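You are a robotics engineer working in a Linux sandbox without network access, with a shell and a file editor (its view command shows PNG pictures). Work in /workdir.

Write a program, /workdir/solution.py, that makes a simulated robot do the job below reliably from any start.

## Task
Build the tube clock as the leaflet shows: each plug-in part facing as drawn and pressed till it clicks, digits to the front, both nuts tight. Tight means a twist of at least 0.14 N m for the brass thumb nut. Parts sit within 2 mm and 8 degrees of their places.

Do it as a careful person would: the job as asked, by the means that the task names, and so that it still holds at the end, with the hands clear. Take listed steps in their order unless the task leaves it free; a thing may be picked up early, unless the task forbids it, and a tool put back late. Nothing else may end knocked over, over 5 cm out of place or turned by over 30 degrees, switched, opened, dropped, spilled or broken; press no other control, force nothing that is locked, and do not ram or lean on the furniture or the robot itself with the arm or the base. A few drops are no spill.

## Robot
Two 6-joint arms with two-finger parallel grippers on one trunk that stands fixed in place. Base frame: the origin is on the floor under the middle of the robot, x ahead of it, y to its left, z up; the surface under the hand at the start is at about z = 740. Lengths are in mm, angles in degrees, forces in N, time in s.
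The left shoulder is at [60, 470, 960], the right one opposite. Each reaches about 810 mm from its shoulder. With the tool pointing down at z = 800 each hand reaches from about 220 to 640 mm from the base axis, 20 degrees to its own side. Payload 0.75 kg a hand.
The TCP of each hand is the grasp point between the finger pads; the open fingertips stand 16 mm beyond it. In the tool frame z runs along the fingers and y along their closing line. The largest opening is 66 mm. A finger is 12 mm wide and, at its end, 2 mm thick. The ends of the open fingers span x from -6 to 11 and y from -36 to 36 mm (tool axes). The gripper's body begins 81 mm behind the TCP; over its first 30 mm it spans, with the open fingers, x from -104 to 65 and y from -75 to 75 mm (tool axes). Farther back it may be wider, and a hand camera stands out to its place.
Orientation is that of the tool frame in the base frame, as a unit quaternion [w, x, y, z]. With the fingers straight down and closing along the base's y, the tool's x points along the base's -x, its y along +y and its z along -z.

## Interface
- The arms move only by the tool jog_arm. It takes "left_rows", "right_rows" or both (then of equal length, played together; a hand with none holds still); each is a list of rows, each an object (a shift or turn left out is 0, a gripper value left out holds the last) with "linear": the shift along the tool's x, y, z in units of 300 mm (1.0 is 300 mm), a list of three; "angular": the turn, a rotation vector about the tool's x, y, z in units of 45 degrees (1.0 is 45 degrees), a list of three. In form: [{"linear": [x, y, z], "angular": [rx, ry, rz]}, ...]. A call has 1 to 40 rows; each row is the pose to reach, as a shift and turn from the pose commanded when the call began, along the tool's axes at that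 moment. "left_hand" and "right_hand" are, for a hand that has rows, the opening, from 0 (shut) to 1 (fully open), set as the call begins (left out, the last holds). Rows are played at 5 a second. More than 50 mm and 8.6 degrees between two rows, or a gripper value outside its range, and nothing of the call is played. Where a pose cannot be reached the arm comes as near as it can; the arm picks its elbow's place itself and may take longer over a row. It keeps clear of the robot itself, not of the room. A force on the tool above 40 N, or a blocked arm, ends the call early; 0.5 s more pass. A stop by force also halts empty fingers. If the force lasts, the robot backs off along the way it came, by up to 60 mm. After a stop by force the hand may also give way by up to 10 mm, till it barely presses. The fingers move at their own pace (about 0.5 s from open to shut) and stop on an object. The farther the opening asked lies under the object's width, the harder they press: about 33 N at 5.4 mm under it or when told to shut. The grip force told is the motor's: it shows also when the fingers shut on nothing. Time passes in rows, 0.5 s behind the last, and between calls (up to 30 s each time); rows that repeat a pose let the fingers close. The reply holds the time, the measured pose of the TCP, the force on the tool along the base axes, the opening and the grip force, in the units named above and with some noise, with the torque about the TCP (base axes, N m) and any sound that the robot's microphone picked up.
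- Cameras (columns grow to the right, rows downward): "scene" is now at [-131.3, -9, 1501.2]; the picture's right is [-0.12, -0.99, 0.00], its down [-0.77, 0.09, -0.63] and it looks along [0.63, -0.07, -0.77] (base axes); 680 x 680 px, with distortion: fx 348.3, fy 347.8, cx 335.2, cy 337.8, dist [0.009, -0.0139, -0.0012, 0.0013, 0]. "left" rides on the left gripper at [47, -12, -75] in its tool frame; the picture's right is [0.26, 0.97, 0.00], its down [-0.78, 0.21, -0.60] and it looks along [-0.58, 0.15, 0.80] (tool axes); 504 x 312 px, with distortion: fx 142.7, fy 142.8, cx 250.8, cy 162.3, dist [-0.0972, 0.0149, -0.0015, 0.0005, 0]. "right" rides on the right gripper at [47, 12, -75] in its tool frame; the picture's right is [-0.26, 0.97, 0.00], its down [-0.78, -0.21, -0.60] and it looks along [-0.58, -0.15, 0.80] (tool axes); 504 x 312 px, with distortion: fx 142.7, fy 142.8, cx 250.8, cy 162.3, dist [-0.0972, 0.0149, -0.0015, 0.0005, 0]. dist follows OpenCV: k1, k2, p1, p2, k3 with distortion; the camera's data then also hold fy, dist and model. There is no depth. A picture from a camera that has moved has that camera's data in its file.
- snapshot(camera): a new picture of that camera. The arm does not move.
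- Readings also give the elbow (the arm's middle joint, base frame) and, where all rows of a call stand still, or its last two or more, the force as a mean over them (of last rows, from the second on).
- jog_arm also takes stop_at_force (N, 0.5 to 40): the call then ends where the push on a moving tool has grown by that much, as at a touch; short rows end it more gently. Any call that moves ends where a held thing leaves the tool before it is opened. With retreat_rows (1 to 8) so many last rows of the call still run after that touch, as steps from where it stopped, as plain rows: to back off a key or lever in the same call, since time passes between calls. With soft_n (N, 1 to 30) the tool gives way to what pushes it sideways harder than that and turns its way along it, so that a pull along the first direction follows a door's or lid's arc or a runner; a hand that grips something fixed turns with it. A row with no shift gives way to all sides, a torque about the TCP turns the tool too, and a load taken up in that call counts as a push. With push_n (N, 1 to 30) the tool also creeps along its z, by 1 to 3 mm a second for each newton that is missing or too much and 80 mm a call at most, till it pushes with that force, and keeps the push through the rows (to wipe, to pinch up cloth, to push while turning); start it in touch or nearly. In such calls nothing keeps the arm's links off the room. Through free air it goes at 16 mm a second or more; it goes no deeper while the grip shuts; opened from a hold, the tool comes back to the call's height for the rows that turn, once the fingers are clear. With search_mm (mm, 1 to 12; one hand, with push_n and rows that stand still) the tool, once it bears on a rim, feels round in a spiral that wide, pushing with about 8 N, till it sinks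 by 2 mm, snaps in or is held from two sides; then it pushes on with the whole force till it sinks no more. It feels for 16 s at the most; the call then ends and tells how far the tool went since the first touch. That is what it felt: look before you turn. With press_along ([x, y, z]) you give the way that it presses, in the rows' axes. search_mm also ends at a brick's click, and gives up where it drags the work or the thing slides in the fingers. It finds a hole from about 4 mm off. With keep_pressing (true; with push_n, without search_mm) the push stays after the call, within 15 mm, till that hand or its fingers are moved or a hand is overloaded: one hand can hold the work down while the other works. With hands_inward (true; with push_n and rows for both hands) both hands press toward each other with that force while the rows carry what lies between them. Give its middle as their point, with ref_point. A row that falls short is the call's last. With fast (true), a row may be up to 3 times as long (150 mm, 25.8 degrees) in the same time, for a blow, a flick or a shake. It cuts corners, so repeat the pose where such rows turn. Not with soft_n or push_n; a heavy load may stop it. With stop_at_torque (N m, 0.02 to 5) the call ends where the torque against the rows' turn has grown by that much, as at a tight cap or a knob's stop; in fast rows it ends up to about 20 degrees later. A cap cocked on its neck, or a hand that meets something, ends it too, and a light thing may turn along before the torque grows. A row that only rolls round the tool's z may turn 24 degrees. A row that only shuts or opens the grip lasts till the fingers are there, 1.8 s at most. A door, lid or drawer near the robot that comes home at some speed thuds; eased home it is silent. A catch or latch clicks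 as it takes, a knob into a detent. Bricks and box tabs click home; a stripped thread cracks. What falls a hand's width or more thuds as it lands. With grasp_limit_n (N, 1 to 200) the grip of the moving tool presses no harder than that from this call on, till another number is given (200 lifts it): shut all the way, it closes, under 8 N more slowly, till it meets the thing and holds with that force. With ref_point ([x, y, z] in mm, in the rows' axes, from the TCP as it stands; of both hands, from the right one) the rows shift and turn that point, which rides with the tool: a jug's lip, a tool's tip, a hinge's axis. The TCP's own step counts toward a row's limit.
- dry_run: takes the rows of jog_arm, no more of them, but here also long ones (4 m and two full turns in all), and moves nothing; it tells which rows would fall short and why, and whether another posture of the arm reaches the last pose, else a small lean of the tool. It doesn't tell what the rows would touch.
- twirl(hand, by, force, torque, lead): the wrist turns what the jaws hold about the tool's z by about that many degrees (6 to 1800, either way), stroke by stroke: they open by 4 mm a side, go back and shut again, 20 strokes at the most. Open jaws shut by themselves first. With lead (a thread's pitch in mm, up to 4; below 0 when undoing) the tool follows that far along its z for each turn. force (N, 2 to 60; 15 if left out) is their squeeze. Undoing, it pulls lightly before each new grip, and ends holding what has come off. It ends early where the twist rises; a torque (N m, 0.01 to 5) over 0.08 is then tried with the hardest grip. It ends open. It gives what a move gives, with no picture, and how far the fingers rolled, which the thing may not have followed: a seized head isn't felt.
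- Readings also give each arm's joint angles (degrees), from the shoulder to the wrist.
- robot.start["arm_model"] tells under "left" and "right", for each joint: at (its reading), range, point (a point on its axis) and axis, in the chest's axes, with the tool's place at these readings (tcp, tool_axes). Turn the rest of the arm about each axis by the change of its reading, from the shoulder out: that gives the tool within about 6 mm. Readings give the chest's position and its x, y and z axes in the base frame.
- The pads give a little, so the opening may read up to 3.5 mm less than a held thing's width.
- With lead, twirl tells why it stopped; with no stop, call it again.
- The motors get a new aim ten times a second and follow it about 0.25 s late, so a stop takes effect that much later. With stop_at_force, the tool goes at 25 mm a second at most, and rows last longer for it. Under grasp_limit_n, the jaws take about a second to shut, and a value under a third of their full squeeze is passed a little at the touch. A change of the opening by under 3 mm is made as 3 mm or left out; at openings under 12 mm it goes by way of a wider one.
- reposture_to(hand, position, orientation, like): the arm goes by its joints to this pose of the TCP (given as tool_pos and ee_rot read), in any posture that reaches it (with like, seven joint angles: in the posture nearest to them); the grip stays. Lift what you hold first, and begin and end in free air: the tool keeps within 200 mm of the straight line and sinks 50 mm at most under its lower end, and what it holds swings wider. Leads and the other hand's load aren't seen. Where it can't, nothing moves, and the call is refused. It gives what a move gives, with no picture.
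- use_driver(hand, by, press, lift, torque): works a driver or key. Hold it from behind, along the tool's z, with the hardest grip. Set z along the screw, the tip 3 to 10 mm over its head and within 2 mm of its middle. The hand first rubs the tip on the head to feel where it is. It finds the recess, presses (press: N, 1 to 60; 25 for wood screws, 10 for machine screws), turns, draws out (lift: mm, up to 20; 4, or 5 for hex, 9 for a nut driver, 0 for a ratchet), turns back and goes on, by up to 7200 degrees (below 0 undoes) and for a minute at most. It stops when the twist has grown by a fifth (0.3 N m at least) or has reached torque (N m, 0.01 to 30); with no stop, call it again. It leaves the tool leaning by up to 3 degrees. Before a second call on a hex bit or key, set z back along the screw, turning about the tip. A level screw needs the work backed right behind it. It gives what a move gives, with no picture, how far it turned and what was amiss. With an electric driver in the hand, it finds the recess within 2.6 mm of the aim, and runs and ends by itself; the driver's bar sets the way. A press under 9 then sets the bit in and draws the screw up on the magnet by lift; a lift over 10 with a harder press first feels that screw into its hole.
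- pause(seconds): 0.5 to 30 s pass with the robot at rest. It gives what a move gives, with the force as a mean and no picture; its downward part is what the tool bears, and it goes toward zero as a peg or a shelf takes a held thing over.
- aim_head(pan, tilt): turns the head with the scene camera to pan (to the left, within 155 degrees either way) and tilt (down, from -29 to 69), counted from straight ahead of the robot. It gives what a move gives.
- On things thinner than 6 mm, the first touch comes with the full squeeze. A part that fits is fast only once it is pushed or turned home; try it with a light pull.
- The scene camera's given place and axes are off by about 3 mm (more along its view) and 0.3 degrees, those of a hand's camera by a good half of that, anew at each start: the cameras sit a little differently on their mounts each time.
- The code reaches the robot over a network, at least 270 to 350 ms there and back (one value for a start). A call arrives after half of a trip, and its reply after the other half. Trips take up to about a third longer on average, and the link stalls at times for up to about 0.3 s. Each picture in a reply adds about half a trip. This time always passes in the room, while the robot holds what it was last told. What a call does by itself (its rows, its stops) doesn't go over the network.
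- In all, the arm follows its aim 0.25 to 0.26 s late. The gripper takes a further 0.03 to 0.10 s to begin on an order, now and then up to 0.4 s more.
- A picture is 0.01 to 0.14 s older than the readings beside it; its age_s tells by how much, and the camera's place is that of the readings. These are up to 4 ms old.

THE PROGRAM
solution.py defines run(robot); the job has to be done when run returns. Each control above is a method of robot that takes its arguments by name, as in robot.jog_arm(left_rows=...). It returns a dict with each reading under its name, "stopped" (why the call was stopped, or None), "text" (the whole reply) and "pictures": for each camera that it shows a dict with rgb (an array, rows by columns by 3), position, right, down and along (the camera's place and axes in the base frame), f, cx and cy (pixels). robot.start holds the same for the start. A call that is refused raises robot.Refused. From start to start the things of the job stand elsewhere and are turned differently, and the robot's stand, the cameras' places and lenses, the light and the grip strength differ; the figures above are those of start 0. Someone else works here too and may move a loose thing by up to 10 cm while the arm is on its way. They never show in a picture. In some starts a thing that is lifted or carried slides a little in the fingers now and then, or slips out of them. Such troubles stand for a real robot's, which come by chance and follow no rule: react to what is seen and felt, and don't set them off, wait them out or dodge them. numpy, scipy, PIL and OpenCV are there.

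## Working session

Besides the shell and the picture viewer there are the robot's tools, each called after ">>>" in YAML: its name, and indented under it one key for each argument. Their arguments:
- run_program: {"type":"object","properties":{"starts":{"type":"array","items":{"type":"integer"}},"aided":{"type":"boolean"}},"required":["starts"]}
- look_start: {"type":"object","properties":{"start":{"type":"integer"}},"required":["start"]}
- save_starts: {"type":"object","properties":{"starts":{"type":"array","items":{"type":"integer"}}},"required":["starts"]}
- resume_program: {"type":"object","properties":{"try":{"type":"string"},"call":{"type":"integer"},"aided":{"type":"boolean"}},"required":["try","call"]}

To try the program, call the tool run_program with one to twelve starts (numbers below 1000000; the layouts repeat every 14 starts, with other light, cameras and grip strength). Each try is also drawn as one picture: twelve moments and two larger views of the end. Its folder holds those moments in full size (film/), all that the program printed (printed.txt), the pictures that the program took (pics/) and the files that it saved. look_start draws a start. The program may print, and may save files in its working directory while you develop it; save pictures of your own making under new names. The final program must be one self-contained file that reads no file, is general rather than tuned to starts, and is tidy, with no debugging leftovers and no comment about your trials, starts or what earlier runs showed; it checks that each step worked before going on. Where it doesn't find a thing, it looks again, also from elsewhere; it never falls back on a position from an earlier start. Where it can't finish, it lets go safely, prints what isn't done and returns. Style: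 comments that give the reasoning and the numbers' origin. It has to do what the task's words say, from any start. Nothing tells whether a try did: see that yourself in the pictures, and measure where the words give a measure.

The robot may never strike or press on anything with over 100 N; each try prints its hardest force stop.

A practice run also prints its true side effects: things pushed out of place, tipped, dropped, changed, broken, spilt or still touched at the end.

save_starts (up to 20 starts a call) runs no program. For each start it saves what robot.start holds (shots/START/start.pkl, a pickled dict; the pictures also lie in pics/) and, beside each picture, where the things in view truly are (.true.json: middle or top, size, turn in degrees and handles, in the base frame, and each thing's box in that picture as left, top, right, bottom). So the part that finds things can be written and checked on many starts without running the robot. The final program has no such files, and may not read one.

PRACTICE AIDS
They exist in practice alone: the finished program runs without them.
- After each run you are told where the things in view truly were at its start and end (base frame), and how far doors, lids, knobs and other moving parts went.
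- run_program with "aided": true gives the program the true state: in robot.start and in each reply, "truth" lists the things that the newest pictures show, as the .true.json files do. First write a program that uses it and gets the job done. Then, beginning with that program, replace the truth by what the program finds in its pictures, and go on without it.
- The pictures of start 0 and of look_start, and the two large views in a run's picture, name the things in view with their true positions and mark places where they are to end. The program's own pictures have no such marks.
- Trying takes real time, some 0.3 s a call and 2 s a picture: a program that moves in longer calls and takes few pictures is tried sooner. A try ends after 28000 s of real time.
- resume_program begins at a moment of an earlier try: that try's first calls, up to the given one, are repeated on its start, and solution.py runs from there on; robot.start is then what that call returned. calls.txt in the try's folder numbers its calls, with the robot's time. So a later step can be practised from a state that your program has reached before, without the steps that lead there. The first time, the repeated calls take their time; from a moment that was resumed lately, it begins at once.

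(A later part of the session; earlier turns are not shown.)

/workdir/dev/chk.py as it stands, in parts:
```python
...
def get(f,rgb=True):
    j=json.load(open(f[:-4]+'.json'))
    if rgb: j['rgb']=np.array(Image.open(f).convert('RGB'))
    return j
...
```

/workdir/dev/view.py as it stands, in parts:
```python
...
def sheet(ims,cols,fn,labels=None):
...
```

```bash
cd /workdir; cat src/80_looking.py | sed -n 1,330p
```

```text
# ----------------------------------------------------------------------------
# Looking about: with the head, and closely with the hands.
# ----------------------------------------------------------------------------

# Views for calibration as (distance, spin, lean, toward); between them they work every joint.
VIEWS = [(230, 0, 0, 0), (190, 60, 0, 0), (180, 100, 25, 100), (170, 0, 30, 0), (180, -100, 25, -100),
         (170, -40, 25, 70), (170, 40, 25, -70)]


class Looking:
    """The robot's ways of finding and measuring things.  Each one that fails raises Trouble."""

    def __init__(self, robot):
        self.link = Link(robot)
        self.arms = [Arm(self.link, side) for side in ("left", "right")]
        self.bench = Bench(self.link)
        self.anchors, self.head = [], tuple(robot.start["head pan, tilt"])

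    def other(self, arm):
        return self.arms[arm is self.arms[0]]

    def nearest(self, frame):
        return min(self.arms, key=lambda arm: apart(frame, pose(arm.shoulder)))

    def ready(self):
        """The arms that are calibrated; four views from different sides fix the offsets."""
        return [arm for arm in self.arms if len(arm.views) >= 4]

    def go(self, arm, target):
        """Moves a hand and its load through free air, with the other hand out of the way."""
        if self.other(arm).held is None:
            self.park(self.other(arm))
        self.fly(arm, target)

    def fly(self, arm, target):
        thing = arm.held
        load = None if thing is None else carry(arm.hold, thing.cloud())
        reply = travel(arm, target, self.bench.boxes(thing), load)
        self.check_hold(arm)
        if reply["stopped"]:
            raise Trouble(f"the {arm.side} arm was stopped: {reply['stopped']}")

    def check_hold(self, arm):
        """No part is under 5 mm wide, and the pads give by 3.5 mm at most."""
        if arm.held is not None and (arm.opening < 1.2 or arm.emptied):
            thing, arm.held = arm.held, None
            self.bench.lose(thing, arm.tool @ arm.hold)
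            raise Trouble(f"the {thing.kind.part} is no longer in the hand")

    def park(self, arm):
        """Puts a hand beside the bench, out of the other's way and out of the head camera's view."""
        if not arm.parked:
            self.fly(arm, pose((300, np.sign(arm.shoulder[1]) * 430, 960), pointing(0)))
            arm.parked = True

    def head_pictures(self):
        """Pictures of the bench with the hands out of the way; for a second and third the head turns aside."""
        for arm in self.arms:
            self.park(arm)
        yield self.bench.picture()
        for aside in (-15, 15):
            self.link.call("aim_head", pan=self.head[0] + aside, tilt=self.head[1] - 5)
            shot = self.bench.picture()
            self.link.call("aim_head", pan=self.head[0], tilt=self.head[1])
            yield shot

    def hand_pictures(self):
        """Pictures of the bench patch by patch, each with its patch; they also show what is hidden from the head."""
        for patch in PATCHES:
            arm = self.nearest(pose(patch))
            # Square to the deck, the fingers hide nothing of the strip along it.
            tool = view_pose(arm, patch, 235, -arm.outward(patch) if patch[0] < 300 else 0)
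            if tool is not None:
                arm.grip(WIDEST)
                self.go(arm, tool)
                yield arm.look(), patch

    def survey(self):
        """Takes stock with the head; if that cannot find the base, the hands look for it."""
        bench = self.bench
        for shot in self.head_pictures():
            if bench.find_base(shot):
                return bench.survey(shot)
        if not any(bench.find_base(shot) for shot, _ in self.hand_pictures()):
            raise Trouble("the base is not in sight")
        bench.survey(next(self.head_pictures()))

    def hunt(self, name):
        """Looks for a kind of part that the last survey lacks, first with the head and then with the hands."""
        bench = self.bench

        def shows(shot, middle, span):
            if bench.rack is None:
                bench.find_rack(shot)
            if name == "plate":
                bench.find_plate(bench.bare(shot))
            else:
                bench.find_small(shot, middle, span)
            return bool(bench.of_kind(name))

        if not (any(shows(shot, SMALL_BENCH, SMALL_SPAN) for shot in self.head_pictures())
                or any(shows(shot, patch, PATCH_SPAN) for shot, patch in self.hand_pictures())):
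            # The part may be among the specks that were passed over, or else at a place that was given up.
            if bench.fixtures is None:
                bench.failures.clear()
            bench.fixtures = None
            raise Trouble(f"no {name} is in sight")

    def comb(self, name):
        """Puts the best find in all of the hands' pictures in the place of the head's guesses at a small part."""
        bench, kind = self.bench, KINDS[name]
        bench.eluded = []
        offers = [(score - 0.2 * bench.misses(Thing(kind, frame)), frame)
                  for shot, patch in self.hand_pictures() for score, frame in bench.finds(shot, kind, patch)]
        score, frame = max(offers, key=first_of, default=(0, None))
        if score > kind.merit - 0.1:
            bench.loose = [thing for thing in bench.loose if thing.sure or thing.kind.large
                           or (thing.kind.part != name and apart(thing.frame, frame) > 14)] + [Thing(kind, frame)]

    def look_at(self, arm, point, room, distance, *slant):
        """A picture of a point from that far, or as much farther as leaves the hand that room.

        There is none beyond reach, nor where the deck would hide a part at that point.
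        """
        for farther in range(0, 121, 20):
            tool = view_pose(arm, point, distance + farther, *slant)
            if tool is None or room_around(np.linspace(point, (tool @ arm.mount)[:3, 3], 30), [DECK]) < 6:
                continue
            cloud = carry(tool, hand_points(WIDEST))
            if room_around(cloud, self.bench.boxes()) > room and room_ahead(cloud) > 0:
                self.go(arm, tool)
                return arm.look()
        return None

    def learn_arm(self, arm, views):
        """Looks at the base from several sides, to learn how far the arm's readings are off."""
        bench = self.bench
        arm.grip(WIDEST)
        for view in views:
            # Before calibration the hand may be 20 mm from where it is read.
            shot = self.look_at(arm, carry(bench.base, 15 * Z), 35, *view)
            if shot is None:
                continue
            start = slide(shot, BASE, bench.base, 30, 1.5)[1]
            match = fit(shot, BASE, start, (10, 10, 10, 5, 5, 5), (3, 1.5, 0.7, 0), rounds=5)
            if match.score < 0.75:
                continue
            if not arm.views:
                find_blur(shot, BASE, match.frame)
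            arm.views.append((arm.joints.copy(), inv(shot.camera) @ match.frame, match.sure, len(self.anchors) - 1))
            arm.mount = find_mount(arm.lens, arm.brightest, arm.told_mount)
            places = calibrate(self.arms, self.anchors)
            bench.base = level(*places[-1, :2], TABLE, places[-1, 2])

    def learn_arms(self, *lessons):
        """Calibrates on the base where the head camera has just seen it, and then that camera on the arms."""
        bench, seen = self.bench, self.bench.base
        self.anchors.append((*seen[:2, 3], yaw_of(seen)))
        for arm, views in lessons:
            self.learn_arm(arm, views)
        bench.mend(bench.base[:3, 3] - seen[:3, 3])
        if any(arm not in self.ready() for arm, _ in lessons):
            raise Trouble("too few good views of the base")

    def past_hands(self, arm, shot):
        """A hand's picture without its load and without the other hand, where that holds on near by."""
        other = self.other(arm)
        if arm.held is not None:
            shot = shot.without(shot.cover(arm.held.kind.solids, arm.tool @ arm.hold))
        if other.held is not None:
            shot = shot.without(grow(finger_mask(shot.lens, inv(other.tool) @ shot.camera, other.opening), 2))
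        return shot

    def see_base(self, arm, shot):
        """Measures the base in a hand's picture."""
        bench, model, shot = self.bench, self.bench.clock(), self.past_hands(arm, shot)
        glass = [GLASS.moved(*thing.frame[:3, 3]) for thing in bench.mounted if thing.kind.name == "tube"]
        if glass:
            shot = shot.without(shot.cover(glass, bench.base, 1))
        known, doubt = upright(bench.base, TABLE), (4, 4, 1.5, 0.5, 0.5, 3)
        match = fit(shot, model, bench.base, doubt, (3, 1.2, 0), known)
        if match.score < 0.75:
            # Seen along the row, the wall of a hole in the plate can pass for its rim, 4.5 mm farther on.
            other = max((fit(shot, model, match.frame @ pose(X * by), doubt, (1.2, 0), known) for by in (4.5, -4.5)),
                        key=score_of)
            match = other if other.score > match.score + 0.05 else match
        if match.score < 0.62:
            # It may have been pushed farther than a fit reaches.
            found = [slide(shot, model, known @ level(0, 0, 0, yaw), 40, 1.5) for yaw in (0, 7, -7)]
            start = max(found, key=first_of)[1]
            match = max(match, fit(shot, model, start, (10, 10, 1.5, 0.5, 0.5, 8), (3, 1.5, 0.7, 0)), key=score_of)
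        # Glare on the plate spoils the score, so a fit that stays where the base was needs less.
        if match.score < (0.35 if apart(match.frame, known) < 3 else 0.5) or match.shown < 0.03:
            bench.stale = True
            raise Trouble("the base is not where it was")
        bench.move_base(match.frame)

    def see_rack(self, arm, shot):
        """Measures the rack in a hand's picture; its tubes go with it."""
        bench, model, shot = self.bench, self.bench.stock(), self.past_hands(arm, shot)
        match = fit(shot, model, slide(shot, model, bench.rack, 10, 1.5)[1], (6, 6, 2, 0.4, 0.4, 3), (2, 1, 0))
        # A tube that has fallen back on it spoils the score, so a fit that stays where the rack was needs less.
        if match.score < (0.35 if apart(match.frame, bench.rack) < 4 else 0.5):
            bench.stale = True
            raise Trouble("the rack is not where it was")
        bench.move_rack(upright(match.frame, match.frame[2, 3]))

    def see_loose(self, arm, thing, span):
        """Measures a thing that lies within span of where it was last seen."""
        kind, shot, frame = thing.kind, arm.look(), thing.frame
        if kind.name == "base" or thing.perched:
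            self.see_base(arm, shot)
        if kind.name == "base":
            thing.frame = upright(self.bench.base, TABLE)
            return
        # A tube's turn is better known from face_tube than from above.
        spin = 0.01 if kind.round or kind.name == "tube" else 8
        if thing.perched and kind.name == "sleeve":
            # It hardly shows against the dark board.  Its stud tells where it is, and the grip whether it is there.
            good = True
        elif thing.perched:
            match = fit(shot, kind.visible, frame, (3, 3, 1.5, 4, 4, spin), (2, 1, 0))
            good, frame = match.score > 0.55 and match.shown > 0.3, match.frame
        elif kind.name == "tube":
            match = fit(self.only_tube(shot, thing), TUBE, frame, (4, 4, *ON_TABLE, spin), (2, 1, 0))
            good, frame = match.score > 0.6 and match.shown > 0.3, upright(match.frame, frame[2, 3])
        elif kind is LYING_TUBE:
            places = self.bench.floor(frame[:3, 3], 32 + span)
            ways = [turn(Z * yaw) @ -frame[:3, 1] for yaw in range(-42, 43, 6)]
            score, middle, way = find_tube([self.without_others(shot, thing)], places, ways)
            # Seen along its length from here, a lying tube is 10 mm in doubt; only a plain move counts.
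            good, found = score > 0.42, level(*middle - 9.5 * Z, heading_of(way) + 90)
            frame = found if apart(found, frame) > 14 else frame
        elif kind.large:
            # The plate lies on its rest or on the table; its size in the picture tells which.
            starts = [frame] + [slide(shot, sketch, upright(frame, TABLE + rest), span, 1.5)[1]
                                for sketch, rest in ((kind.sketch, kind.rest), (kind.solids, 0))]
            match = max((fit(shot, kind.solids, start, (4, 4, 2, 0.3, 0.3, spin), (2, 1, 0)) for start in starts),
                        key=score_of)
            good, frame = match.score > 0.65 and match.shown > 0.3, upright(match.frame, match.frame[2, 3])
        else:
            turns = [0] if kind.fallen else kind.turns if span > 10 else kind.quarters
            score, frame = recognise(shot, kind, frame, span, turns)
            good = score > kind.merit - 0.1 and self.bench.vacant(frame)
        if not good:
            self.bench.put_by(thing)
            raise Trouble(f"the {kind.name} is not where it was")
        thing.frame, thing.seen, thing.doubted = frame, True, False

    def examine(self, thing):
        """Finds out from three sides how a part lies that may have fallen."""
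        arm, kinds = self.nearest(thing.frame), LIES[thing.kind.part]
        arm.grip(WIDEST)
        views = (self.look_at(arm, thing.frame[:3, 3], 15, 140, *slant)
                 for slant in ((0, 10, 0), (60, 20, 70), (-60, 20, -70), (30, -10, 0), (90, 0, 0)))
        shots, offers = list(islice(filter(None, views), 3)), []
        for kind in kinds:
            for first in shots[:2]:
                frame = recognise(first, kind, thing.frame, 15 + kind.size[-2], kind.turns, False)[1]
                scores, frames = zip(*(recognise(shot, kind, frame, 6, [0]) for shot in shots))
                # The views agree within 2.5 mm on what lies on the table, but not on a hole in something higher.
                spread = max(apart(frame, other) for other in frames) if kind.fallen else 0
                offers.append((np.median(scores) - 0.1 * max(spread - 2.5, 0), kind, frame))
        offers = [(score, kind, frame) for score, kind, frame in offers
                  if score > kind.merit and self.bench.vacant(frame)]
        if not offers:
            self.bench.put_by(thing)
            raise Trouble(f"no {thing.kind.part} lies there")
        _, thing.kind, thing.frame = max(offers, key=first_of)
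        thing.seen, thing.doubted = True, False
        if thing.kind.fallen and thing.kind.round:
            # It can be rolled any way, and an arm rolls best about its own length.
            thing.frame = level(*thing.frame[:3, 3], arm.outward(thing.frame[:3, 3]))

    def examine_tube(self, tube):
        """Finds a tube that may have fallen, from three sides and then from three more round the find.

        It rolls up to 120 mm.  A standing tube hides its foot from above, so only a lying one is looked at steeply.
        """
        bench, middle, way = self.bench, tube.frame[:3, 3], Z
        arm = self.nearest(tube.frame)
        arm.grip(WIDEST)
        for span, distance, sides in ((130, 190, (0, 65, -65)), (45, 140, (-40, 20, 80))):
            shots = [self.look_at(arm, middle, 15, distance, side, 28 * way[2], side) for side in sides]
            shots = [self.without_others(shot, tube) for shot in shots if shot is not None]
            ways = [Z] + [heading_vector(heading) for heading in range(0, 360, 6)]
            score, middle, way = find_tube(shots, bench.floor(middle, span), ways) if shots else (0, middle, Z)
            # Clutter gets up to 0.4 in this search, and tubes 0.5 to 0.9.
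            if score < 0.48:
                bench.put_by(tube)
                raise Trouble("no tube lies there")
        tube.seen, tube.doubted = True, False
        if way[2] < 0.5:
            tube.kind, tube.frame = LYING_TUBE, level(*middle - 9.5 * Z, heading_of(way) + 90)
            return
        tube.kind, tube.frame = KINDS["tube"], pose(middle - 33.5 * Z)
        for hole in [] if bench.rack is None else [bench.rack @ level(x, y, RACK_FLOOR) for x, y in HOLES]:
            if apart(hole, tube.frame) < 6:
                tube.frame, tube.racked = hole, True

    def without_others(self, shot, tube):
        """A picture without the clock and all tubes but this one."""
        bench = self.bench
        shot = shot.without(shot.cover(bench.clock(), bench.base, 1))
        frames = [thing.frame for thing in bench.of_kind("tube") if thing is not tube]
        for frame in frames + [bench.base @ thing.frame for thing in bench.mounted if thing.kind.name == "tube"]:
            shot = shot.without(shot.cover([TUBE[0], GLASS], frame, 1))
        return shot

    def only_tube(self, shot, tube):
        """Hides the other tubes from a picture, as far as they do not stand behind this one."""
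        own = shot.cover([Solid((0, 0, 7), 11, 55, "glass")], tube.frame, 0)
        for thing in self.bench.of_kind("tube"):
            if thing is not tube:
                cover = shot.cover([GLASS], thing.frame, 1)
                nearer = apart(thing.frame, shot.camera) < apart(tube.frame, shot.camera)
                shot = shot.without(cover if nearer else cover & ~own)
        return shot

    def face_tube(self, tube):
        """Measures which way a tube faces, from its stripe and its digit, till three views agree."""
        arm, yaws = self.nearest(tube.frame), []
        arm.grip(WIDEST)
        # The first view is from the robot's side; the others are from the tube's front, which tells most.
        for aside in (0, 18, -18, 0, 30, -30):
            shot = self.tube_view(arm, tube.frame, yaw_of(tube.frame) + 90 + aside if yaws else aside, 30)
            if shot is None:
                continue
```

```bash
cd /workdir; sed -n 55,175p src/30_things.py; sed -n 35,125p src/75_plan.py; ls runs/073_start77/pics | grep png | sed -n '40,75p' | tr '\n' ' '
```

```text
BLUE = [Solid((0, 0, 10, 9), 0, 5.2, "black"), Solid((0, 0, 10, 9), 5.2, 7, "blue"),
        Solid((-2.55, 0, 6.3), 7, 10.9, "silver"), Solid((7.4, 0, 1.85, 4.8), 7, 9.3, "grey")]
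BUZZER = [Solid((0, 0, 6), 0, 11.9, "black"), Solid((0, 0, 5.5), 11.9, 12, "white")]
SLEEVE = [Solid((0, 0, 7), 0, 19, "grey", "black", [(0, 0, 3.1)], "hole"), Solid((0, 0, 3.2), 0, 3, "hole")]
NUT = [Solid((0, 0, 10.4), 3.5, 12.3, "brass"), Solid((0, 0, 7), 0.1, 3.5, "brass"),
       Solid((0, 0, 2.6), 12.3, 12.4, "hole"), Solid((0, 0, 3.3), 0, 0.1, "hole")]
PLATE = [Solid((0, 0, 108, 29), 0, 2.8, "gold", holes=[(x, RING_Y, 10.5) for x in RINGS]
               + [(side * STUD_X, STUD_Y, 2.55) for side in (1, -1)])]
# On its rest the plate's holes are dark with its shadow, but for the outer ones, which show the rest's bars.
RESTING_PLATE = PLATE + [Solid((0, 0, 104, 26), -1, -0.1, "shade")] + [
    Solid((side * 74, RING_Y, 6, 12), -1, 0, "beech") for side in (1, -1)]

# A tube is drawn without its clear glass, and without the lower 11 mm that the rack hides.  The stripe on its foot
# and the digit's two loops before the screen mark its front.
TUBE = [Solid((0, 0, 8.9), 11, 19.1, "glass", "black"), Solid((0, -8.9, 1.35, 0.2), 11, 18.7, "stripe"),
        Solid((0, 0, 7.7), 23.5, 24.1, "disc"), Solid((0, 2.4, 6.35, 0.4), 25.7, 53.4, "screen"),
        Solid((0, 33.8, 5.05), 1.5, 2.3, "copper", holes=[(0, 33.8, 4.55)], frame=pose(axes=turn(X * 90))),
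        Solid((0, 44.5, 4.0), 1.5, 2.3, "copper", holes=[(0, 44.5, 3.5)], frame=pose(axes=turn(X * 90))),
        Solid((0, 0, 7.6), 54.2, 54.8, "mica")]
LOOSE_TUBE = [Solid((0, 0, 8.9), 0, 11, "black")] + TUBE
GLASS = Solid((0, 0, 9.5), 20, 66, "glass")
# These two are the same all round, for a tube that may be turned any way: one standing and one on its side.
TUBE_SKETCH = [TUBE[0], Solid((0, 0, 5), 24, 54, "screen"), TUBE[-1]]
ROLLED_TUBE = [Solid((0, 0, 8.9), 0, 19.1, "black"), Solid((0, 0, 7.5), 19.1, 25, "smoke"),
               Solid((0, 0, 5.5), 25, 55, "legs")]

HOLES = [(x, y) for y in (-26, 26) for x in (-46, 0, 46)]
RACK_FLOOR, RACK_TOP = 5.0, 16.0
RACK = [Solid((0, 0, 68, 46), RACK_FLOOR, RACK_TOP, "beech", holes=[(x, y, 9.5) for x, y in HOLES], inner="bore"),
        Solid((0, 0, 68, 46), 0, RACK_FLOOR, "bore", "beech")]
FULL_RACK = RACK + [solid.moved(x, y, RACK_FLOOR) for x, y in HOLES for solid in TUBE_SKETCH]


class Kind:
    """A kind of thing.  size is (half length, half width, height) or (radius, height).

    It looks the same after a turn by period and lies rest above the table.  It is sought at turns step apart, which
    is as much as moves its corners by about 5 mm, or 10 mm for a large thing.  A fallen kind names the part that it is.
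    """

    def __init__(self, name, solids, size, step=360, period=360, rest=0.0, sketch=None, part=None):
        self.name, self.solids, self.size, self.rest = name, solids, size, rest
        self.part, self.fallen = part or name, part is not None
        self.turns, self.sketch = np.arange(0, period, step), sketch or solids
        self.large, self.round = size[0] > 30, step == 360
        self.quarters = [0] if self.round else [0, 90, 180, 270]
        # The points of its foot that must meet their places, and the model of what shows of it in a hand or rack.
        self.feet = np.array([(side * STUD_X, STUD_Y, 0) for side in (1, -1)] if self.large else [(0, 0, 0)])
        self.visible = TUBE if name == "tube" else solids
        # The merit that a close view of it has at the least; a nut's shiny rim fits its model less well.
        self.merit = 0.35 if name == "fallen nut" else 0.55

    def toppled(self, roll, spin=0):
        """The part rolled over about x, as a kind of its own.  On its side, its top points along -y."""
        axes = turn(X * roll) @ turn(Z * spin)
        length, width, height = np.abs(axes) @ (self.size[0], self.size[-2], self.size[-1] / 2)
        solids = [solid.placed(pose(Z * height, axes) @ pose(-Z * self.size[-1] / 2)) for solid in self.solids]
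        if roll == 180:
            return Kind("upturned " + self.name, solids, self.size, 360 / len(self.turns), part=self.name)
        return Kind("fallen " + self.name, solids, (length, width, 2 * height), 20, part=self.name)


KINDS = {kind.name: kind for kind in (
    Kind("base", BASE, (110, 35, 17), 6, sketch=BASE_SKETCH), Kind("rack", FULL_RACK, (68, 46, 17), 10, 180),
    Kind("plate", PLATE, (108, 29, 3), 6, rest=12.0, sketch=RESTING_PLATE),
    Kind("chip", CHIP, (18, 8, 8), 18), Kind("red module", RED, (15, 9, 16), 20),
    Kind("blue module", BLUE, (10, 9, 11), 30), Kind("buzzer", BUZZER, (6, 12)), Kind("sleeve", SLEEVE, (7, 19)),
    Kind("nut", NUT, (10.5, 13)), Kind("tube", LOOSE_TUBE, (9.5, 67), 15))}
# The ways in which each small part can come to rest.  A sleeve is the same at both ends.
LIES = {name: [KINDS[name]] + [KINDS[name].toppled(*lie) for lie in lies] for name, lies in (
    ("chip", [(180,), (90, 0), (90, 180)]), ("red module", [(180,), (90, 0), (90, 180), (90, 90), (90, 270)]),
    ("blue module", [(180,), (90, 0), (90, 180), (90, 90), (90, 270)]), ("buzzer", [(180,), (90,)]),
    ("sleeve", [(90,)]), ("nut", [(180,), (90,)]))}
LYING_TUBE = Kind("tube", ROLLED_TUBE, KINDS["tube"].size).toppled(90)
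LIES["tube"] = [KINDS["tube"], LYING_TUBE]

# Heights above the table by touch, which differ a little from what shows: of a seated part's foot, of the sockets'
# rims and of the studs' tops; of the plate's two faces; of a nut that is down and of one where its thread begins.
SEATED, RIM, STUD = 18.0, 21.0, 49.0
PLATE_SEAT, PLATE_TOP, NUT_SEAT, NUT_LOOSE = 36.5, 39.5, 39.6, 44.3
# The leaflet's steps in their order: what goes on, and its places on the base.
STEPS = [("chip", [(-55, ROW_Y, SEATED)]), ("red module", [(-2, ROW_Y, SEATED)]),
         ("blue module", [(40, ROW_Y, SEATED)]), ("buzzer", [(70, ROW_Y, SEATED)]),
         ("sleeve", [(side * STUD_X, STUD_Y, SEATED) for side in (-1, 1)]), ("plate", [(0, -0.4, PLATE_SEAT)]),
         ("nut", [(side * STUD_X, STUD_Y, NUT_SEAT) for side in (-1, 1)]),
         ("tube", [(x, RING_Y, SEATED) for x in RINGS])]
PLUGS = [name for name, _ in STEPS[:4]]
        pad = PAD @ axes.T
        lift = low - pad[:, 2].min()
        touching = pad[pad[:, 2] + lift < top]
        self.tool = pose((*(point - (touching.min(0) + touching.max(0))[:2] / 2), lift), axes)
        self.pivot = np.array([*point, (max(low, 0) + top) / 2])
        self.width, self.narrowest, self.opening, self.cost = width, narrowest or width, min(width + gape, WIDEST), cost


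def plate_grips(plate):
    """The fingers go into two holes and take the web between them; a finger fits a hole up to 34 degrees of lean.

    The bars of the plate's rest lie under its outer holes.  From behind and without a lean, the camera sees little
    of the base past the plate.
    """
    low, rolls = (0.3, [0]) if plate.on_table else (-4, (0, 7, -7, 14, -14, 20, -20))
    return [Grip((x, RING_Y), turn(Y * roll) @ pointing(heading, lean), low, 3, width, 18,
                 0.003 * x * x + 0.15 * abs(lean) + 0.03 * roll ** 2 + 0.5 * max(10 - lean, 0) * (heading == 270))
            for x, width in ((0, 5), (30.5, 14), (-30.5, 14)) for heading in (90, 270)
            for lean in (0, 8, 15, 20, 25, 30, 34, -8, -15) for roll in rolls]


def rough_grips(thing, gape):
    """Grips that only serve to bring a part nearer.

    A light part turns square to the pads when they meet it askew, or else it is held by its corners.  Held off its
    middle, it can be got from close beside something else.
    """
    size = thing.kind.size
    if len(size) == 2:
        sides = [(heading, 2 * size[0], 0) for heading in ALL_ROUND]
    else:
        sides = [(90 * k + askew, 2 * np.abs(heading_vector(90 * k + askew)) @ (size[1], size[0], 0), askew)
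                 for k in range(4) for askew in (0, 8, -8, 15, -15, 25, -25, 35, -35, 45)]
    low = TIP_HEIGHTS["tube"] if thing.kind.name == "tube" else 2.5
    # A lying tube is so long that it is only taken square, and it may be taken by either end.
    long = thing.kind is LYING_TUBE
    # A fingertip can catch between the chip's two rows of pins and lift it, so its ends are a last resort.
    ends = 30 * (thing.kind.name == "chip")
    return [Grip(heading_vector(heading)[:2] * aside * (24 if long else 3.5), pointing(heading, lean), low,
                 min(size[-1], GLASS_TOP), width, gape,
                 lean_cost(lean) + 0.3 * abs(askew) + 10 * abs(aside) + ends * (45 < heading % 180 < 135),
                 2 * min(size[:-1]) if askew else None)
            for heading, width, askew in sides if width < 50 and not (askew and long) for lean in LEANS
            for aside in ((0, 1, -1) if abs(lean) <= 10 else [0])]


def lean_cost(lean):
    return 0.15 * abs(lean) + 0.1 * max(-lean, 0) + 0.5 * max(lean - 40, 0) + 0.8 * max(lean - 45, 0)


def grips(thing, rough):
    """The ways to hold a thing."""
    kind = thing.kind
    # On the base the rings leave no room for a wide opening.
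    gape = 8 if thing.perched else 14
    if kind.name == "base":
        # The base is wider than the hand opens.  The notch between its two middle rings is near its centre.
        return [Grip((0, RING_Y), pointing(heading, lean), BOARD + 3, RING_TOP, 19, 15, 0.5 * abs(lean))
                for heading in (0, 180) for lean in LEANS if abs(lean) <= 20]
    if kind.name == "plate":
        return plate_grips(thing)
    if rough:
        return rough_grips(thing, gape)
    if kind.fallen:
        return [rolling_grip(kind, lean) for lean in (45, 40, 35, 30)]
    # A part that has to be pressed home gets less lean, as the push would swing it between the pads.
    return [Grip((0, 0), pointing(heading, lean), TIP_HEIGHTS[kind.name], min(kind.size[-1], GLASS_TOP),
                 2 * kind.size[-2], gape, lean_cost(lean))
            for heading in (ALL_ROUND if len(kind.size) == 2 else (0, 180))
            for lean in LEANS if lean <= (15 if kind.name in PLUGS else 25)]


def rolling_grip(kind, lean):
    """A grip that leans along y, to roll a fallen part by leaning back.  The tips stay 2 mm inside its far side."""
    grip = Grip((0, 0), pointing(90, lean), 2.5, kind.size[-1], 2 * kind.size[0], 14)
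    grip.tool[1, 3] -= max(carry(grip.tool, PAD)[:, 1].max() + 2 - kind.size[-2], 0)
    return grip


def rolled(kind, angle):
    """The pose in which a fallen part stands on the edge of its far side."""
    axes, half = turn(-X * angle), np.array([0, kind.size[-2], kind.size[-1] / 2])
    return pose(Z * (np.abs(axes[2]) @ half), axes) @ pose(-Z * half[2])


def reach_cost(arm, tool, lift=0.0):
    """Counts against a pose near the end of a joint's range, where the arm is stretched and least exact."""
    joints = arm.solve(tool)
    if joints is None or (lift and arm.leeway(shifted(tool, Z * lift)) < 0):
        return np.inf
    leeway = np.minimum(joints - LOWEST, HIGHEST - joints).min()
213_right.png 223_right.png 228_right.png 230_right.png 252_right.png 264_right.png 266_right.png 275_right.png 291_right.png 293_right.png 299_right.png 304_right.png 306_right.png 333_right.png 343_right.png 345_right.png 360_right.png 364_right.png 366_right.png 379_right.png 391_right.png 393_right.png 402_right.png 417_right.png 419_right.png 426_right.png 430_right.png 432_right.png 439_right.png 452_left.png 454_left.png 463_left.png 470_scene.png 474_left.png 477_left.png 479_left.png 
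```

```bash
cd /workdir/dev; export OMP_NUM_THREADS=1; cat > m11.py <<'E'
from chk import *
d='/workdir/runs/073_start77/pics/'
N=['452_left','454_left','463_left','470_scene','474_left','477_left','479_left','487_left','490_left']
ims=[get(d+n+'.png')['rgb'] for n in N]
ims=[up(i[290:420,200:410],2.4) if i.shape[0]>600 else i for i in ims]
sheet(ims,3,'/workdir/v/b.png',N)
E
python m11.py; sed -n 330,420p ../src/80_looking.py; sed -n 150,180p ../src/70_bench.py; sed -n 255,330p ../src/70_bench.py; sed -n 1,128p ../src/85_steps.py
```

```text
                continue
            if tube.racked:
                self.see_rack(arm, shot)
            else:
                sketch = LOOSE_TUBE[:1] + TUBE_SKETCH
                tube.frame = fit(shot, sketch, tube.frame, (4, 4, *ON_TABLE, 0.01), (3, 1.5, 0)).frame
            shot = self.only_tube(shot, tube)
            # A fit finds the turn from 8 degrees off; till two views are in, every turn is tried.
            turns = range(-45, 46, 15) if len(yaws) > 1 else range(0, 360, 15)
            rough = max((fit(shot, TUBE, tube.frame @ level(0, 0, 0, yaw), (1, 1, *ON_TABLE, 8), (0.5,), rounds=2,
                             judged=0.5) for yaw in turns), key=score_of)
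            match = max((fit(shot, TUBE, rough.frame @ level(0, 0, 0, yaw), (1, 1, *ON_TABLE, 15), (1, 0, 0))
                         for yaw in (0, -8, 8)), key=score_of)
            if match.score < 0.5:
                continue
            tube.frame = upright(match.frame, tube.frame[2, 3])
            yaws.append(yaw_of(match.frame))
            offsets = wrap(np.array(yaws) - yaws[-1])
            # Half of the 8 degrees that the task allows.
            near = offsets[np.abs(offsets) < 4]
            if len(near) >= 3 or (len(near) == 2 and len(yaws) >= 4):
                tube.frame = tube.frame @ level(0, 0, 0, near.mean())
                return
        self.bench.put_by(tube)
        raise Trouble("no clear view of a tube")

    def see_facing(self, tube):
        """Measures how far a mounted tube is turned from the front, by the stripe that shows under the plate."""
        bench, angles = self.bench, []
        arm = self.nearest(bench.base @ tube.frame)
        arm.grip(WIDEST)
        for aside in (0, 10, -10, 0, 20, -20):
            shot = self.tube_view(arm, bench.base @ tube.frame, yaw_of(bench.base) + 90 + aside, 35)
            if shot is None:
                continue
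            self.see_base(arm, shot)
            angle = stripe_angle(shot, bench.base @ tube.frame)
            angles += [] if angle is None else [angle]
            # One view is good to 3 degrees, which settles it for a tube that looks right.
            if len(angles) == 3 or (len(angles) == 1 and abs(angles[0]) < 3):
                return float(np.median(angles))
        raise Trouble("no clear view of a tube's stripe")

    def tube_view(self, arm, frame, heading, lean):
        """A picture of a tube along about that heading, from as near as the other tubes allow; None beyond reach."""
        for turned in (0, -15, 15, -30, 30, -50, 50):
            axes = pointing(heading + turned, lean)
            for distance in range(130, 200, 8):
                # This line of sight passes just above the fingertips.
                sight = np.array([-0.3, -np.sign(arm.mount[1, 3]) * 0.08, 0.95]) * distance
                tool = pose(carry(frame, 25 * Z) - axes @ (sight + arm.mount[:3, 3]), axes)
                if arm.leeway(tool) > 2 and room_around(carry(tool, hand_points(WIDEST)), self.bench.boxes()) > 10:
                    self.go(arm, tool)
                    return arm.look()
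        return None

    def see_gripped(self, arm):
        """Measures a thing that the pads have closed on, while it still stands and its height is known."""
        shot, kind = arm.look(), arm.held.kind
        doubt = (1.5, 1.5, 0.2, 0.3, 0.3, 0.01 if kind.round or kind.name == "tube" else 2)
        match = fit(shot, kind.visible, arm.tool @ arm.hold, doubt, (2, 1, 0))
        if match.score > 0.6:
            arm.hold = inv(arm.tool) @ match.frame
        arm.glimpse, arm.pushed = shot.image, False

    def see_held(self, arm, shot):
        """Measures how the held thing sits in the fingers.

        The pads fix it across them.  By its weight it slides down or swings; a push may move it anywhere along them.
        """
        kind, pivot = arm.held.kind, pose(arm.grasp.pivot)
        solids = [solid.moved(*-arm.grasp.pivot) for solid in kind.visible]
        shot = Shot(shot.image, shot.lens, arm.mount, shot.hidden)
        # The busy board behind a small part can mislead a fit, so there is none while the part shows as before.
        inside = ~grow(shot.hidden | ~shot.cover(kind.visible, arm.hold, 0), 1 if kind.name == "tube" else 2)
        if not kind.large and same_place(arm.glimpse, shot.image, inside):
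            return
        doubt = (1.5, 1.5, 2, 2, 5, 1.5) if kind.large else (1.5 if arm.pushed else 0.4, 0.3, 2, 0.5, 3, 0.5)
        match = fit(shot, solids, arm.hold @ pivot, doubt, (2, 1, 0))
        if not kind.large:
            # To the camera a slide sideways looks much like one up or down, so it has to fit plainly better.
            sideways = fit(shot, solids, arm.hold @ pivot, (2, 0.3, 2, 0.5, 3, 0.5), (2, 1, 0))
            match = sideways if sideways.score > match.score + 0.08 else match
        if match.score < 0.55:
            starts = [nudged(arm.hold @ pivot, (0, 0, sunk, 0, swing, 0))
                      for sunk in (0, 4) for swing in (-16, -8, 0, 8, 16)]
            slid = max((fit(shot, solids, start, (1.5, 0.3, 2, 0.5, 5, 0.5), (2, 1, 0)) for start in starts),
                       key=score_of)
            match = slid if slid.score > match.score + 0.12 else match
        if match.score > 0.55:
            arm.hold, arm.glimpse = match.frame @ inv(pivot), shot.image
        for tube in self.racked():
            tube.frame = rack @ inv(self.rack) @ tube.frame
        self.rack = rack

    def find_base(self, shot):
        base = self.find_again(shot, KINDS["base"], self.clock() if self.mounted else BASE, self.base)
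        if base is not None:
            self.move_base(base)
        return base is not None

    def find_rack(self, shot):
        if self.rack is None:
            rack = self.rack = self.find_large(shot, KINDS["rack"], FULL_RACK)
            if rack is not None:
                self.loose += [Thing(KINDS["tube"], rack @ level(x, y, RACK_FLOOR), True) for x, y in HOLES]
        else:
            rack = self.find_again(shot, KINDS["rack"], self.stock(), self.rack)
            if rack is not None:
                self.move_rack(rack)
        return rack is not None

    def find_plate(self, shot):
        plate = self.find_large(shot, KINDS["plate"], RESTING_PLATE)
        if plate is not None:
            self.loose.append(Thing(KINDS["plate"], plate))
            if self.rest is None:
                self.rest = upright(plate, TABLE)

    def places(self, shot, middle, span, **sieve):
        """The plainest specks within span of middle that lie on the wooden table and within reach."""
        return [place for place in specks(shot, middle, span, **sieve)
        self.mounted.append(thing)

    def perch(self, thing, seat):
        """Notes that a part lies loose at its seat, a little above home."""
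        thing.frame, thing.perched, thing.racked = self.base @ shifted(seat, Z), True, False
        self.loose.append(thing)

    def lose(self, thing, frame):
        """Notes that a part has left a hand at that pose.  Over its seat, it has likely dropped into that.

        A nut is never taken off its stud again: its thread may have caught, and then it would lift the whole clock.
        """
        if thing.kind.name == "base" or thing in self.mounted:
            return
        for seat in self.wanted(thing.kind.part):
            if apart(self.base @ seat, frame) < 4:
                return self.book(thing, seat, NUT_LOOSE) if thing.kind.name == "nut" else self.perch(thing, seat)
        self.miss(thing.kind.part, frame)

    def floor(self, middle, span):
        """Points 2 mm apart on the table or the rack's top, within span of middle."""
        steps = np.arange(-span, span + 1, 2.0)
        points = np.array([(middle[0] + x, middle[1] + y, TABLE) for x in steps for y in steps])
        if self.rack is not None:
            points[:, 2] += RACK_TOP * (np.abs(carry(inv(self.rack), points))[:, :2] < KINDS["rack"].size[:2]).all(1)
        return points

    def fumble(self, thing):
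        """Notes that a part was not got hold of.  It may have toppled, and at every third time it is doubted."""
        thing.fumbles += 1
        self.lost.setdefault(thing.kind.part, thing.frame[:3, 3])
        if thing.doubted or thing.fumbles % 3 == 0:
            self.put_by(thing)

    def missing(self, name):
        """Whether fewer such parts are known than the clock still needs."""
        return len(self.of_kind(name)) < len(self.wanted(name))

    def eludes(self, name):
        """Whether the head seems not to see a kind of part.  One wrong guess may only mean that it was moved."""
        things = self.of_kind(name)
        return not things or (self.eluded.count(name) >= 2 and not any(thing.sure for thing in things))

    def bare(self, shot):
        """A picture without the things that have been found."""
        shot = shot.without(shot.cover(self.clock(), self.base, 1))
        if self.rack is not None:
            shot = shot.without(shot.cover(self.stock(), self.rack, 1))
        for thing in self.loose:
            if thing.kind.name == "plate":
                shot = shot.without(shot.cover([Solid((0, 0, 108, 29), -12, 3, "gold")], thing.frame, 1))
            elif not thing.racked:
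                shot = shot.without(shot.cover(thing.kind.solids, thing.frame, 2))
        return shot

    @staticmethod
    def stays(thing, shot):
        """Whether a part is still taken to be where it was.  If so it keeps its name, whatever else has turned up."""
        if thing.sure:
            return True
        return not (thing.doubted or thing.kind.large) and spot(shot, thing.kind.solids, thing.frame, 1)[0] > 0.55

    def survey(self, shot):
        """Takes stock anew in a picture of the whole bench, whose base has been found."""
        self.stale, self.loose = False, [thing for thing in self.loose if self.stays(thing, shot)]
        self.find_rack(shot.without(shot.cover(self.clock(), self.base, 1)))
        if self.missing("plate"):
            self.find_plate(self.bare(shot))
        self.find_small(shot, SMALL_BENCH, SMALL_SPAN)
        self.clutter = specks(self.bare(shot), BENCH, BENCH_SPAN)[:45]
        if self.fixtures is None and not (self.lost or self.mounted) and not any(map(self.missing, LIES)):
            # What the parked hands hide counts as fixtures too.
            strength = np.maximum(standing_out(self.bare(shot), BENCH), np.float32(255) * shot.hidden)
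            self.fixtures = Shot(cv2.dilate(strength, np.ones((3, 3))), shot.lens, shot.camera)


# ----------------------------------------------------------------------------
# The job.
# ----------------------------------------------------------------------------

# Where the base is built on: across the robot, digits toward it, near enough for both arms to reach all of it.
WORK_PLACE = level(300, -20, TABLE, -90)
# How nearly a part is aimed: about the play between it and its socket, hole or stud.
PLAY = {"sleeve": 0.6, "plate": 0.45, "nut": 0.6, "tube": 0.8}
# The torques at which tightening strokes stop.  The reading is some 0.03 N m unsure, so it takes two stops well
# over the 0.14 N m asked for; a weak grip slips on the knurl at about 0.2.
TORQUES = (0.2, 0.2, 0.2, 0.2, 0.18, 0.18, 0.17, 0.17)


class Job(Handling):
    """The leaflet's steps."""

    def prepare(self):
        """Calibrates the arms and brings the base to where both can work on it."""
        first = self.nearest(self.bench.base)
        if first not in self.ready():
            self.learn_arms((first, VIEWS))
        if self.astray(0) or self.in_the_way(self.bench.base):
            self.place_base()
            self.survey()
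        self.learn_arms(*((arm, VIEWS[3:6] if arm in self.ready() else VIEWS) for arm in (first, self.other(first))))

    def astray(self, more):
        """Whether the base is too far from the work place or too near the deck; more widens the limits."""
        off = gap(self.bench.base, WORK_PLACE)
        return norm(off[:2]) > 90 + more or abs(off[5]) > 12 + more or off[0] < -10 - more

    def in_the_way(self, place):
        """The things that would leave a finger no room beside a base at that place."""
        return [thing for thing in self.bench.loose
                if room_around(carry(thing.frame, thing.cloud()), [(place, (110, 35, 50))]) < 18]

    def place_base(self):
        """Carries the base to a free place near the work place; small parts that lie there are moved off first."""
        bench, hemmed_in = self.bench, self.in_the_way(self.bench.base)

        def cost(place):
            off = gap(place, WORK_PLACE)
            # Moving a small part weighs as much as 60 mm of distance; the others cannot be moved.
            return 0.2 * abs(off[0]) + 0.15 * abs(off[1]) + 0.2 * abs(off[5]) + sum(
                100 if thing in hemmed_in or thing.racked or thing.kind.large else 12
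                for thing in self.in_the_way(place))

        place = min((nudged(WORK_PLACE, (x, y, 0, 0, 0, yaw)) for x in range(0, 61, 15) for y in range(-40, 61, 20)
                     for yaw in (0, -10, 10)), key=cost)
        for thing in self.in_the_way(place):
            if thing not in hemmed_in:
                self.check_lie(thing)
                self.shift(thing, place)
        taken = self.take(Thing(KINDS["base"], upright(bench.base, TABLE)), [(0, place)])
        if taken is None:
            raise Trouble("the base is out of reach")
        self.see_held(taken[0], taken[0].look())
        self.set_down(*taken)

    def check_lie(self, thing):
        """Once a part of some kind has been lost, any of that kind may lie on its side."""
        if thing.kind.part in self.bench.lost and not (thing.kind.large or thing.racked or thing.perched):
            self.stand_up(thing)

    def fetch(self, name):
        """Takes up a part of this kind.  Gives the arm and the part's pose on the base."""
        bench = self.bench
        if name not in ("plate", "tube") and bench.eludes(name):
            self.comb(name)
        if not bench.of_kind(name):
            self.hunt(name)
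        # What has given trouble waits its turn.  The near row of tubes goes first, as it hides the far one.
        thing = min(bench.of_kind(name), key=lambda thing: (
            not thing.perched, bench.misses(thing) + thing.fumbles, thing.racked, thing.frame[0, 3]))
        self.check_lie(thing)
        for shifts in range(4):
            if name == "tube" and not thing.perched:
                self.face_tube(thing)
            base = upright(bench.base, TABLE)
            yaws = ALL_ROUND if thing.kind.round else [0]
            taken = self.take(thing, [(self.seat_cost(name, seat), base @ seat @ level(0, 0, 0, yaw))
                                      for seat in bench.wanted(name) for yaw in yaws])
            if taken is not None:
                return taken[0], inv(base) @ taken[1]
            # If a handier place does not help, it may take the other arm to reach the seat.
            self.shift(thing, base, hand_over=shifts == 1)
        raise Trouble(f"no grip for the {name}")

    def seat_cost(self, name, seat):
        """A tube's seat beside another tube suits few grips, so it is filled as soon as one does."""
        beside = any(thing.kind.name == "tube" and apart(thing.frame, seat) < 30 for thing in self.bench.mounted)
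        return 4.0 if name == "tube" and not beside else 0.0

    def push_home(self, arm, forces):
        """Presses harder and harder till the click; by the task's words a push fit takes 30 N at the most."""
        for force in forces:
            if not self.link.latched:
                arm.press(-Z * force, TIP)

    def set_module(self, arm, seat):
        """Sets a module into its socket, where it stands 2 mm lower than on the rim."""
        socket = Mouth(self.bench, seat, RIM, 0.4)
        rim = Mouth(self.bench, shifted(seat, (-3 * np.sign(seat[0, 3] - 10), 3, 0)), RIM, 1.0)
        self.hover(arm, rim)
        # Pictures leave the module's height in doubt along their line of sight, so it is felt on the rim first.
        higher = np.clip(self.land(arm, rim, 4), -2.5, 3.5)
        self.raise_held(arm, higher)
        for _ in self.pecks(arm, socket):
            self.land(arm, socket, 3)
            # The socket rubs; more than 5 N would tip a module that stands on the rim.
            arm.press(-4 * Z, TIP)
            # Fingertips that end low on the module meet the rim before it is down.
            if self.link.latched or socket.depth(arm) > np.clip(carry(inv(arm.hold), PAD)[:, 2].min() - 0.8, 0.8, 1.5):
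                return
            if socket.depth(arm) < -1.2 and higher > 1.5:
                # This is the rim, and at the first touch the module had slid off it into the socket.
                self.raise_held(arm, -2)
                higher -= 2

    @staticmethod
    def raise_held(arm, by):
        """Takes the held part to be that much higher, on the same line of sight."""
        frame = arm.tool @ arm.hold
        sight = frame[:3, 3] - (arm.tool @ arm.mount)[:3, 3]
        arm.hold = inv(arm.tool) @ shifted(frame, sight * by / sight[2])
```

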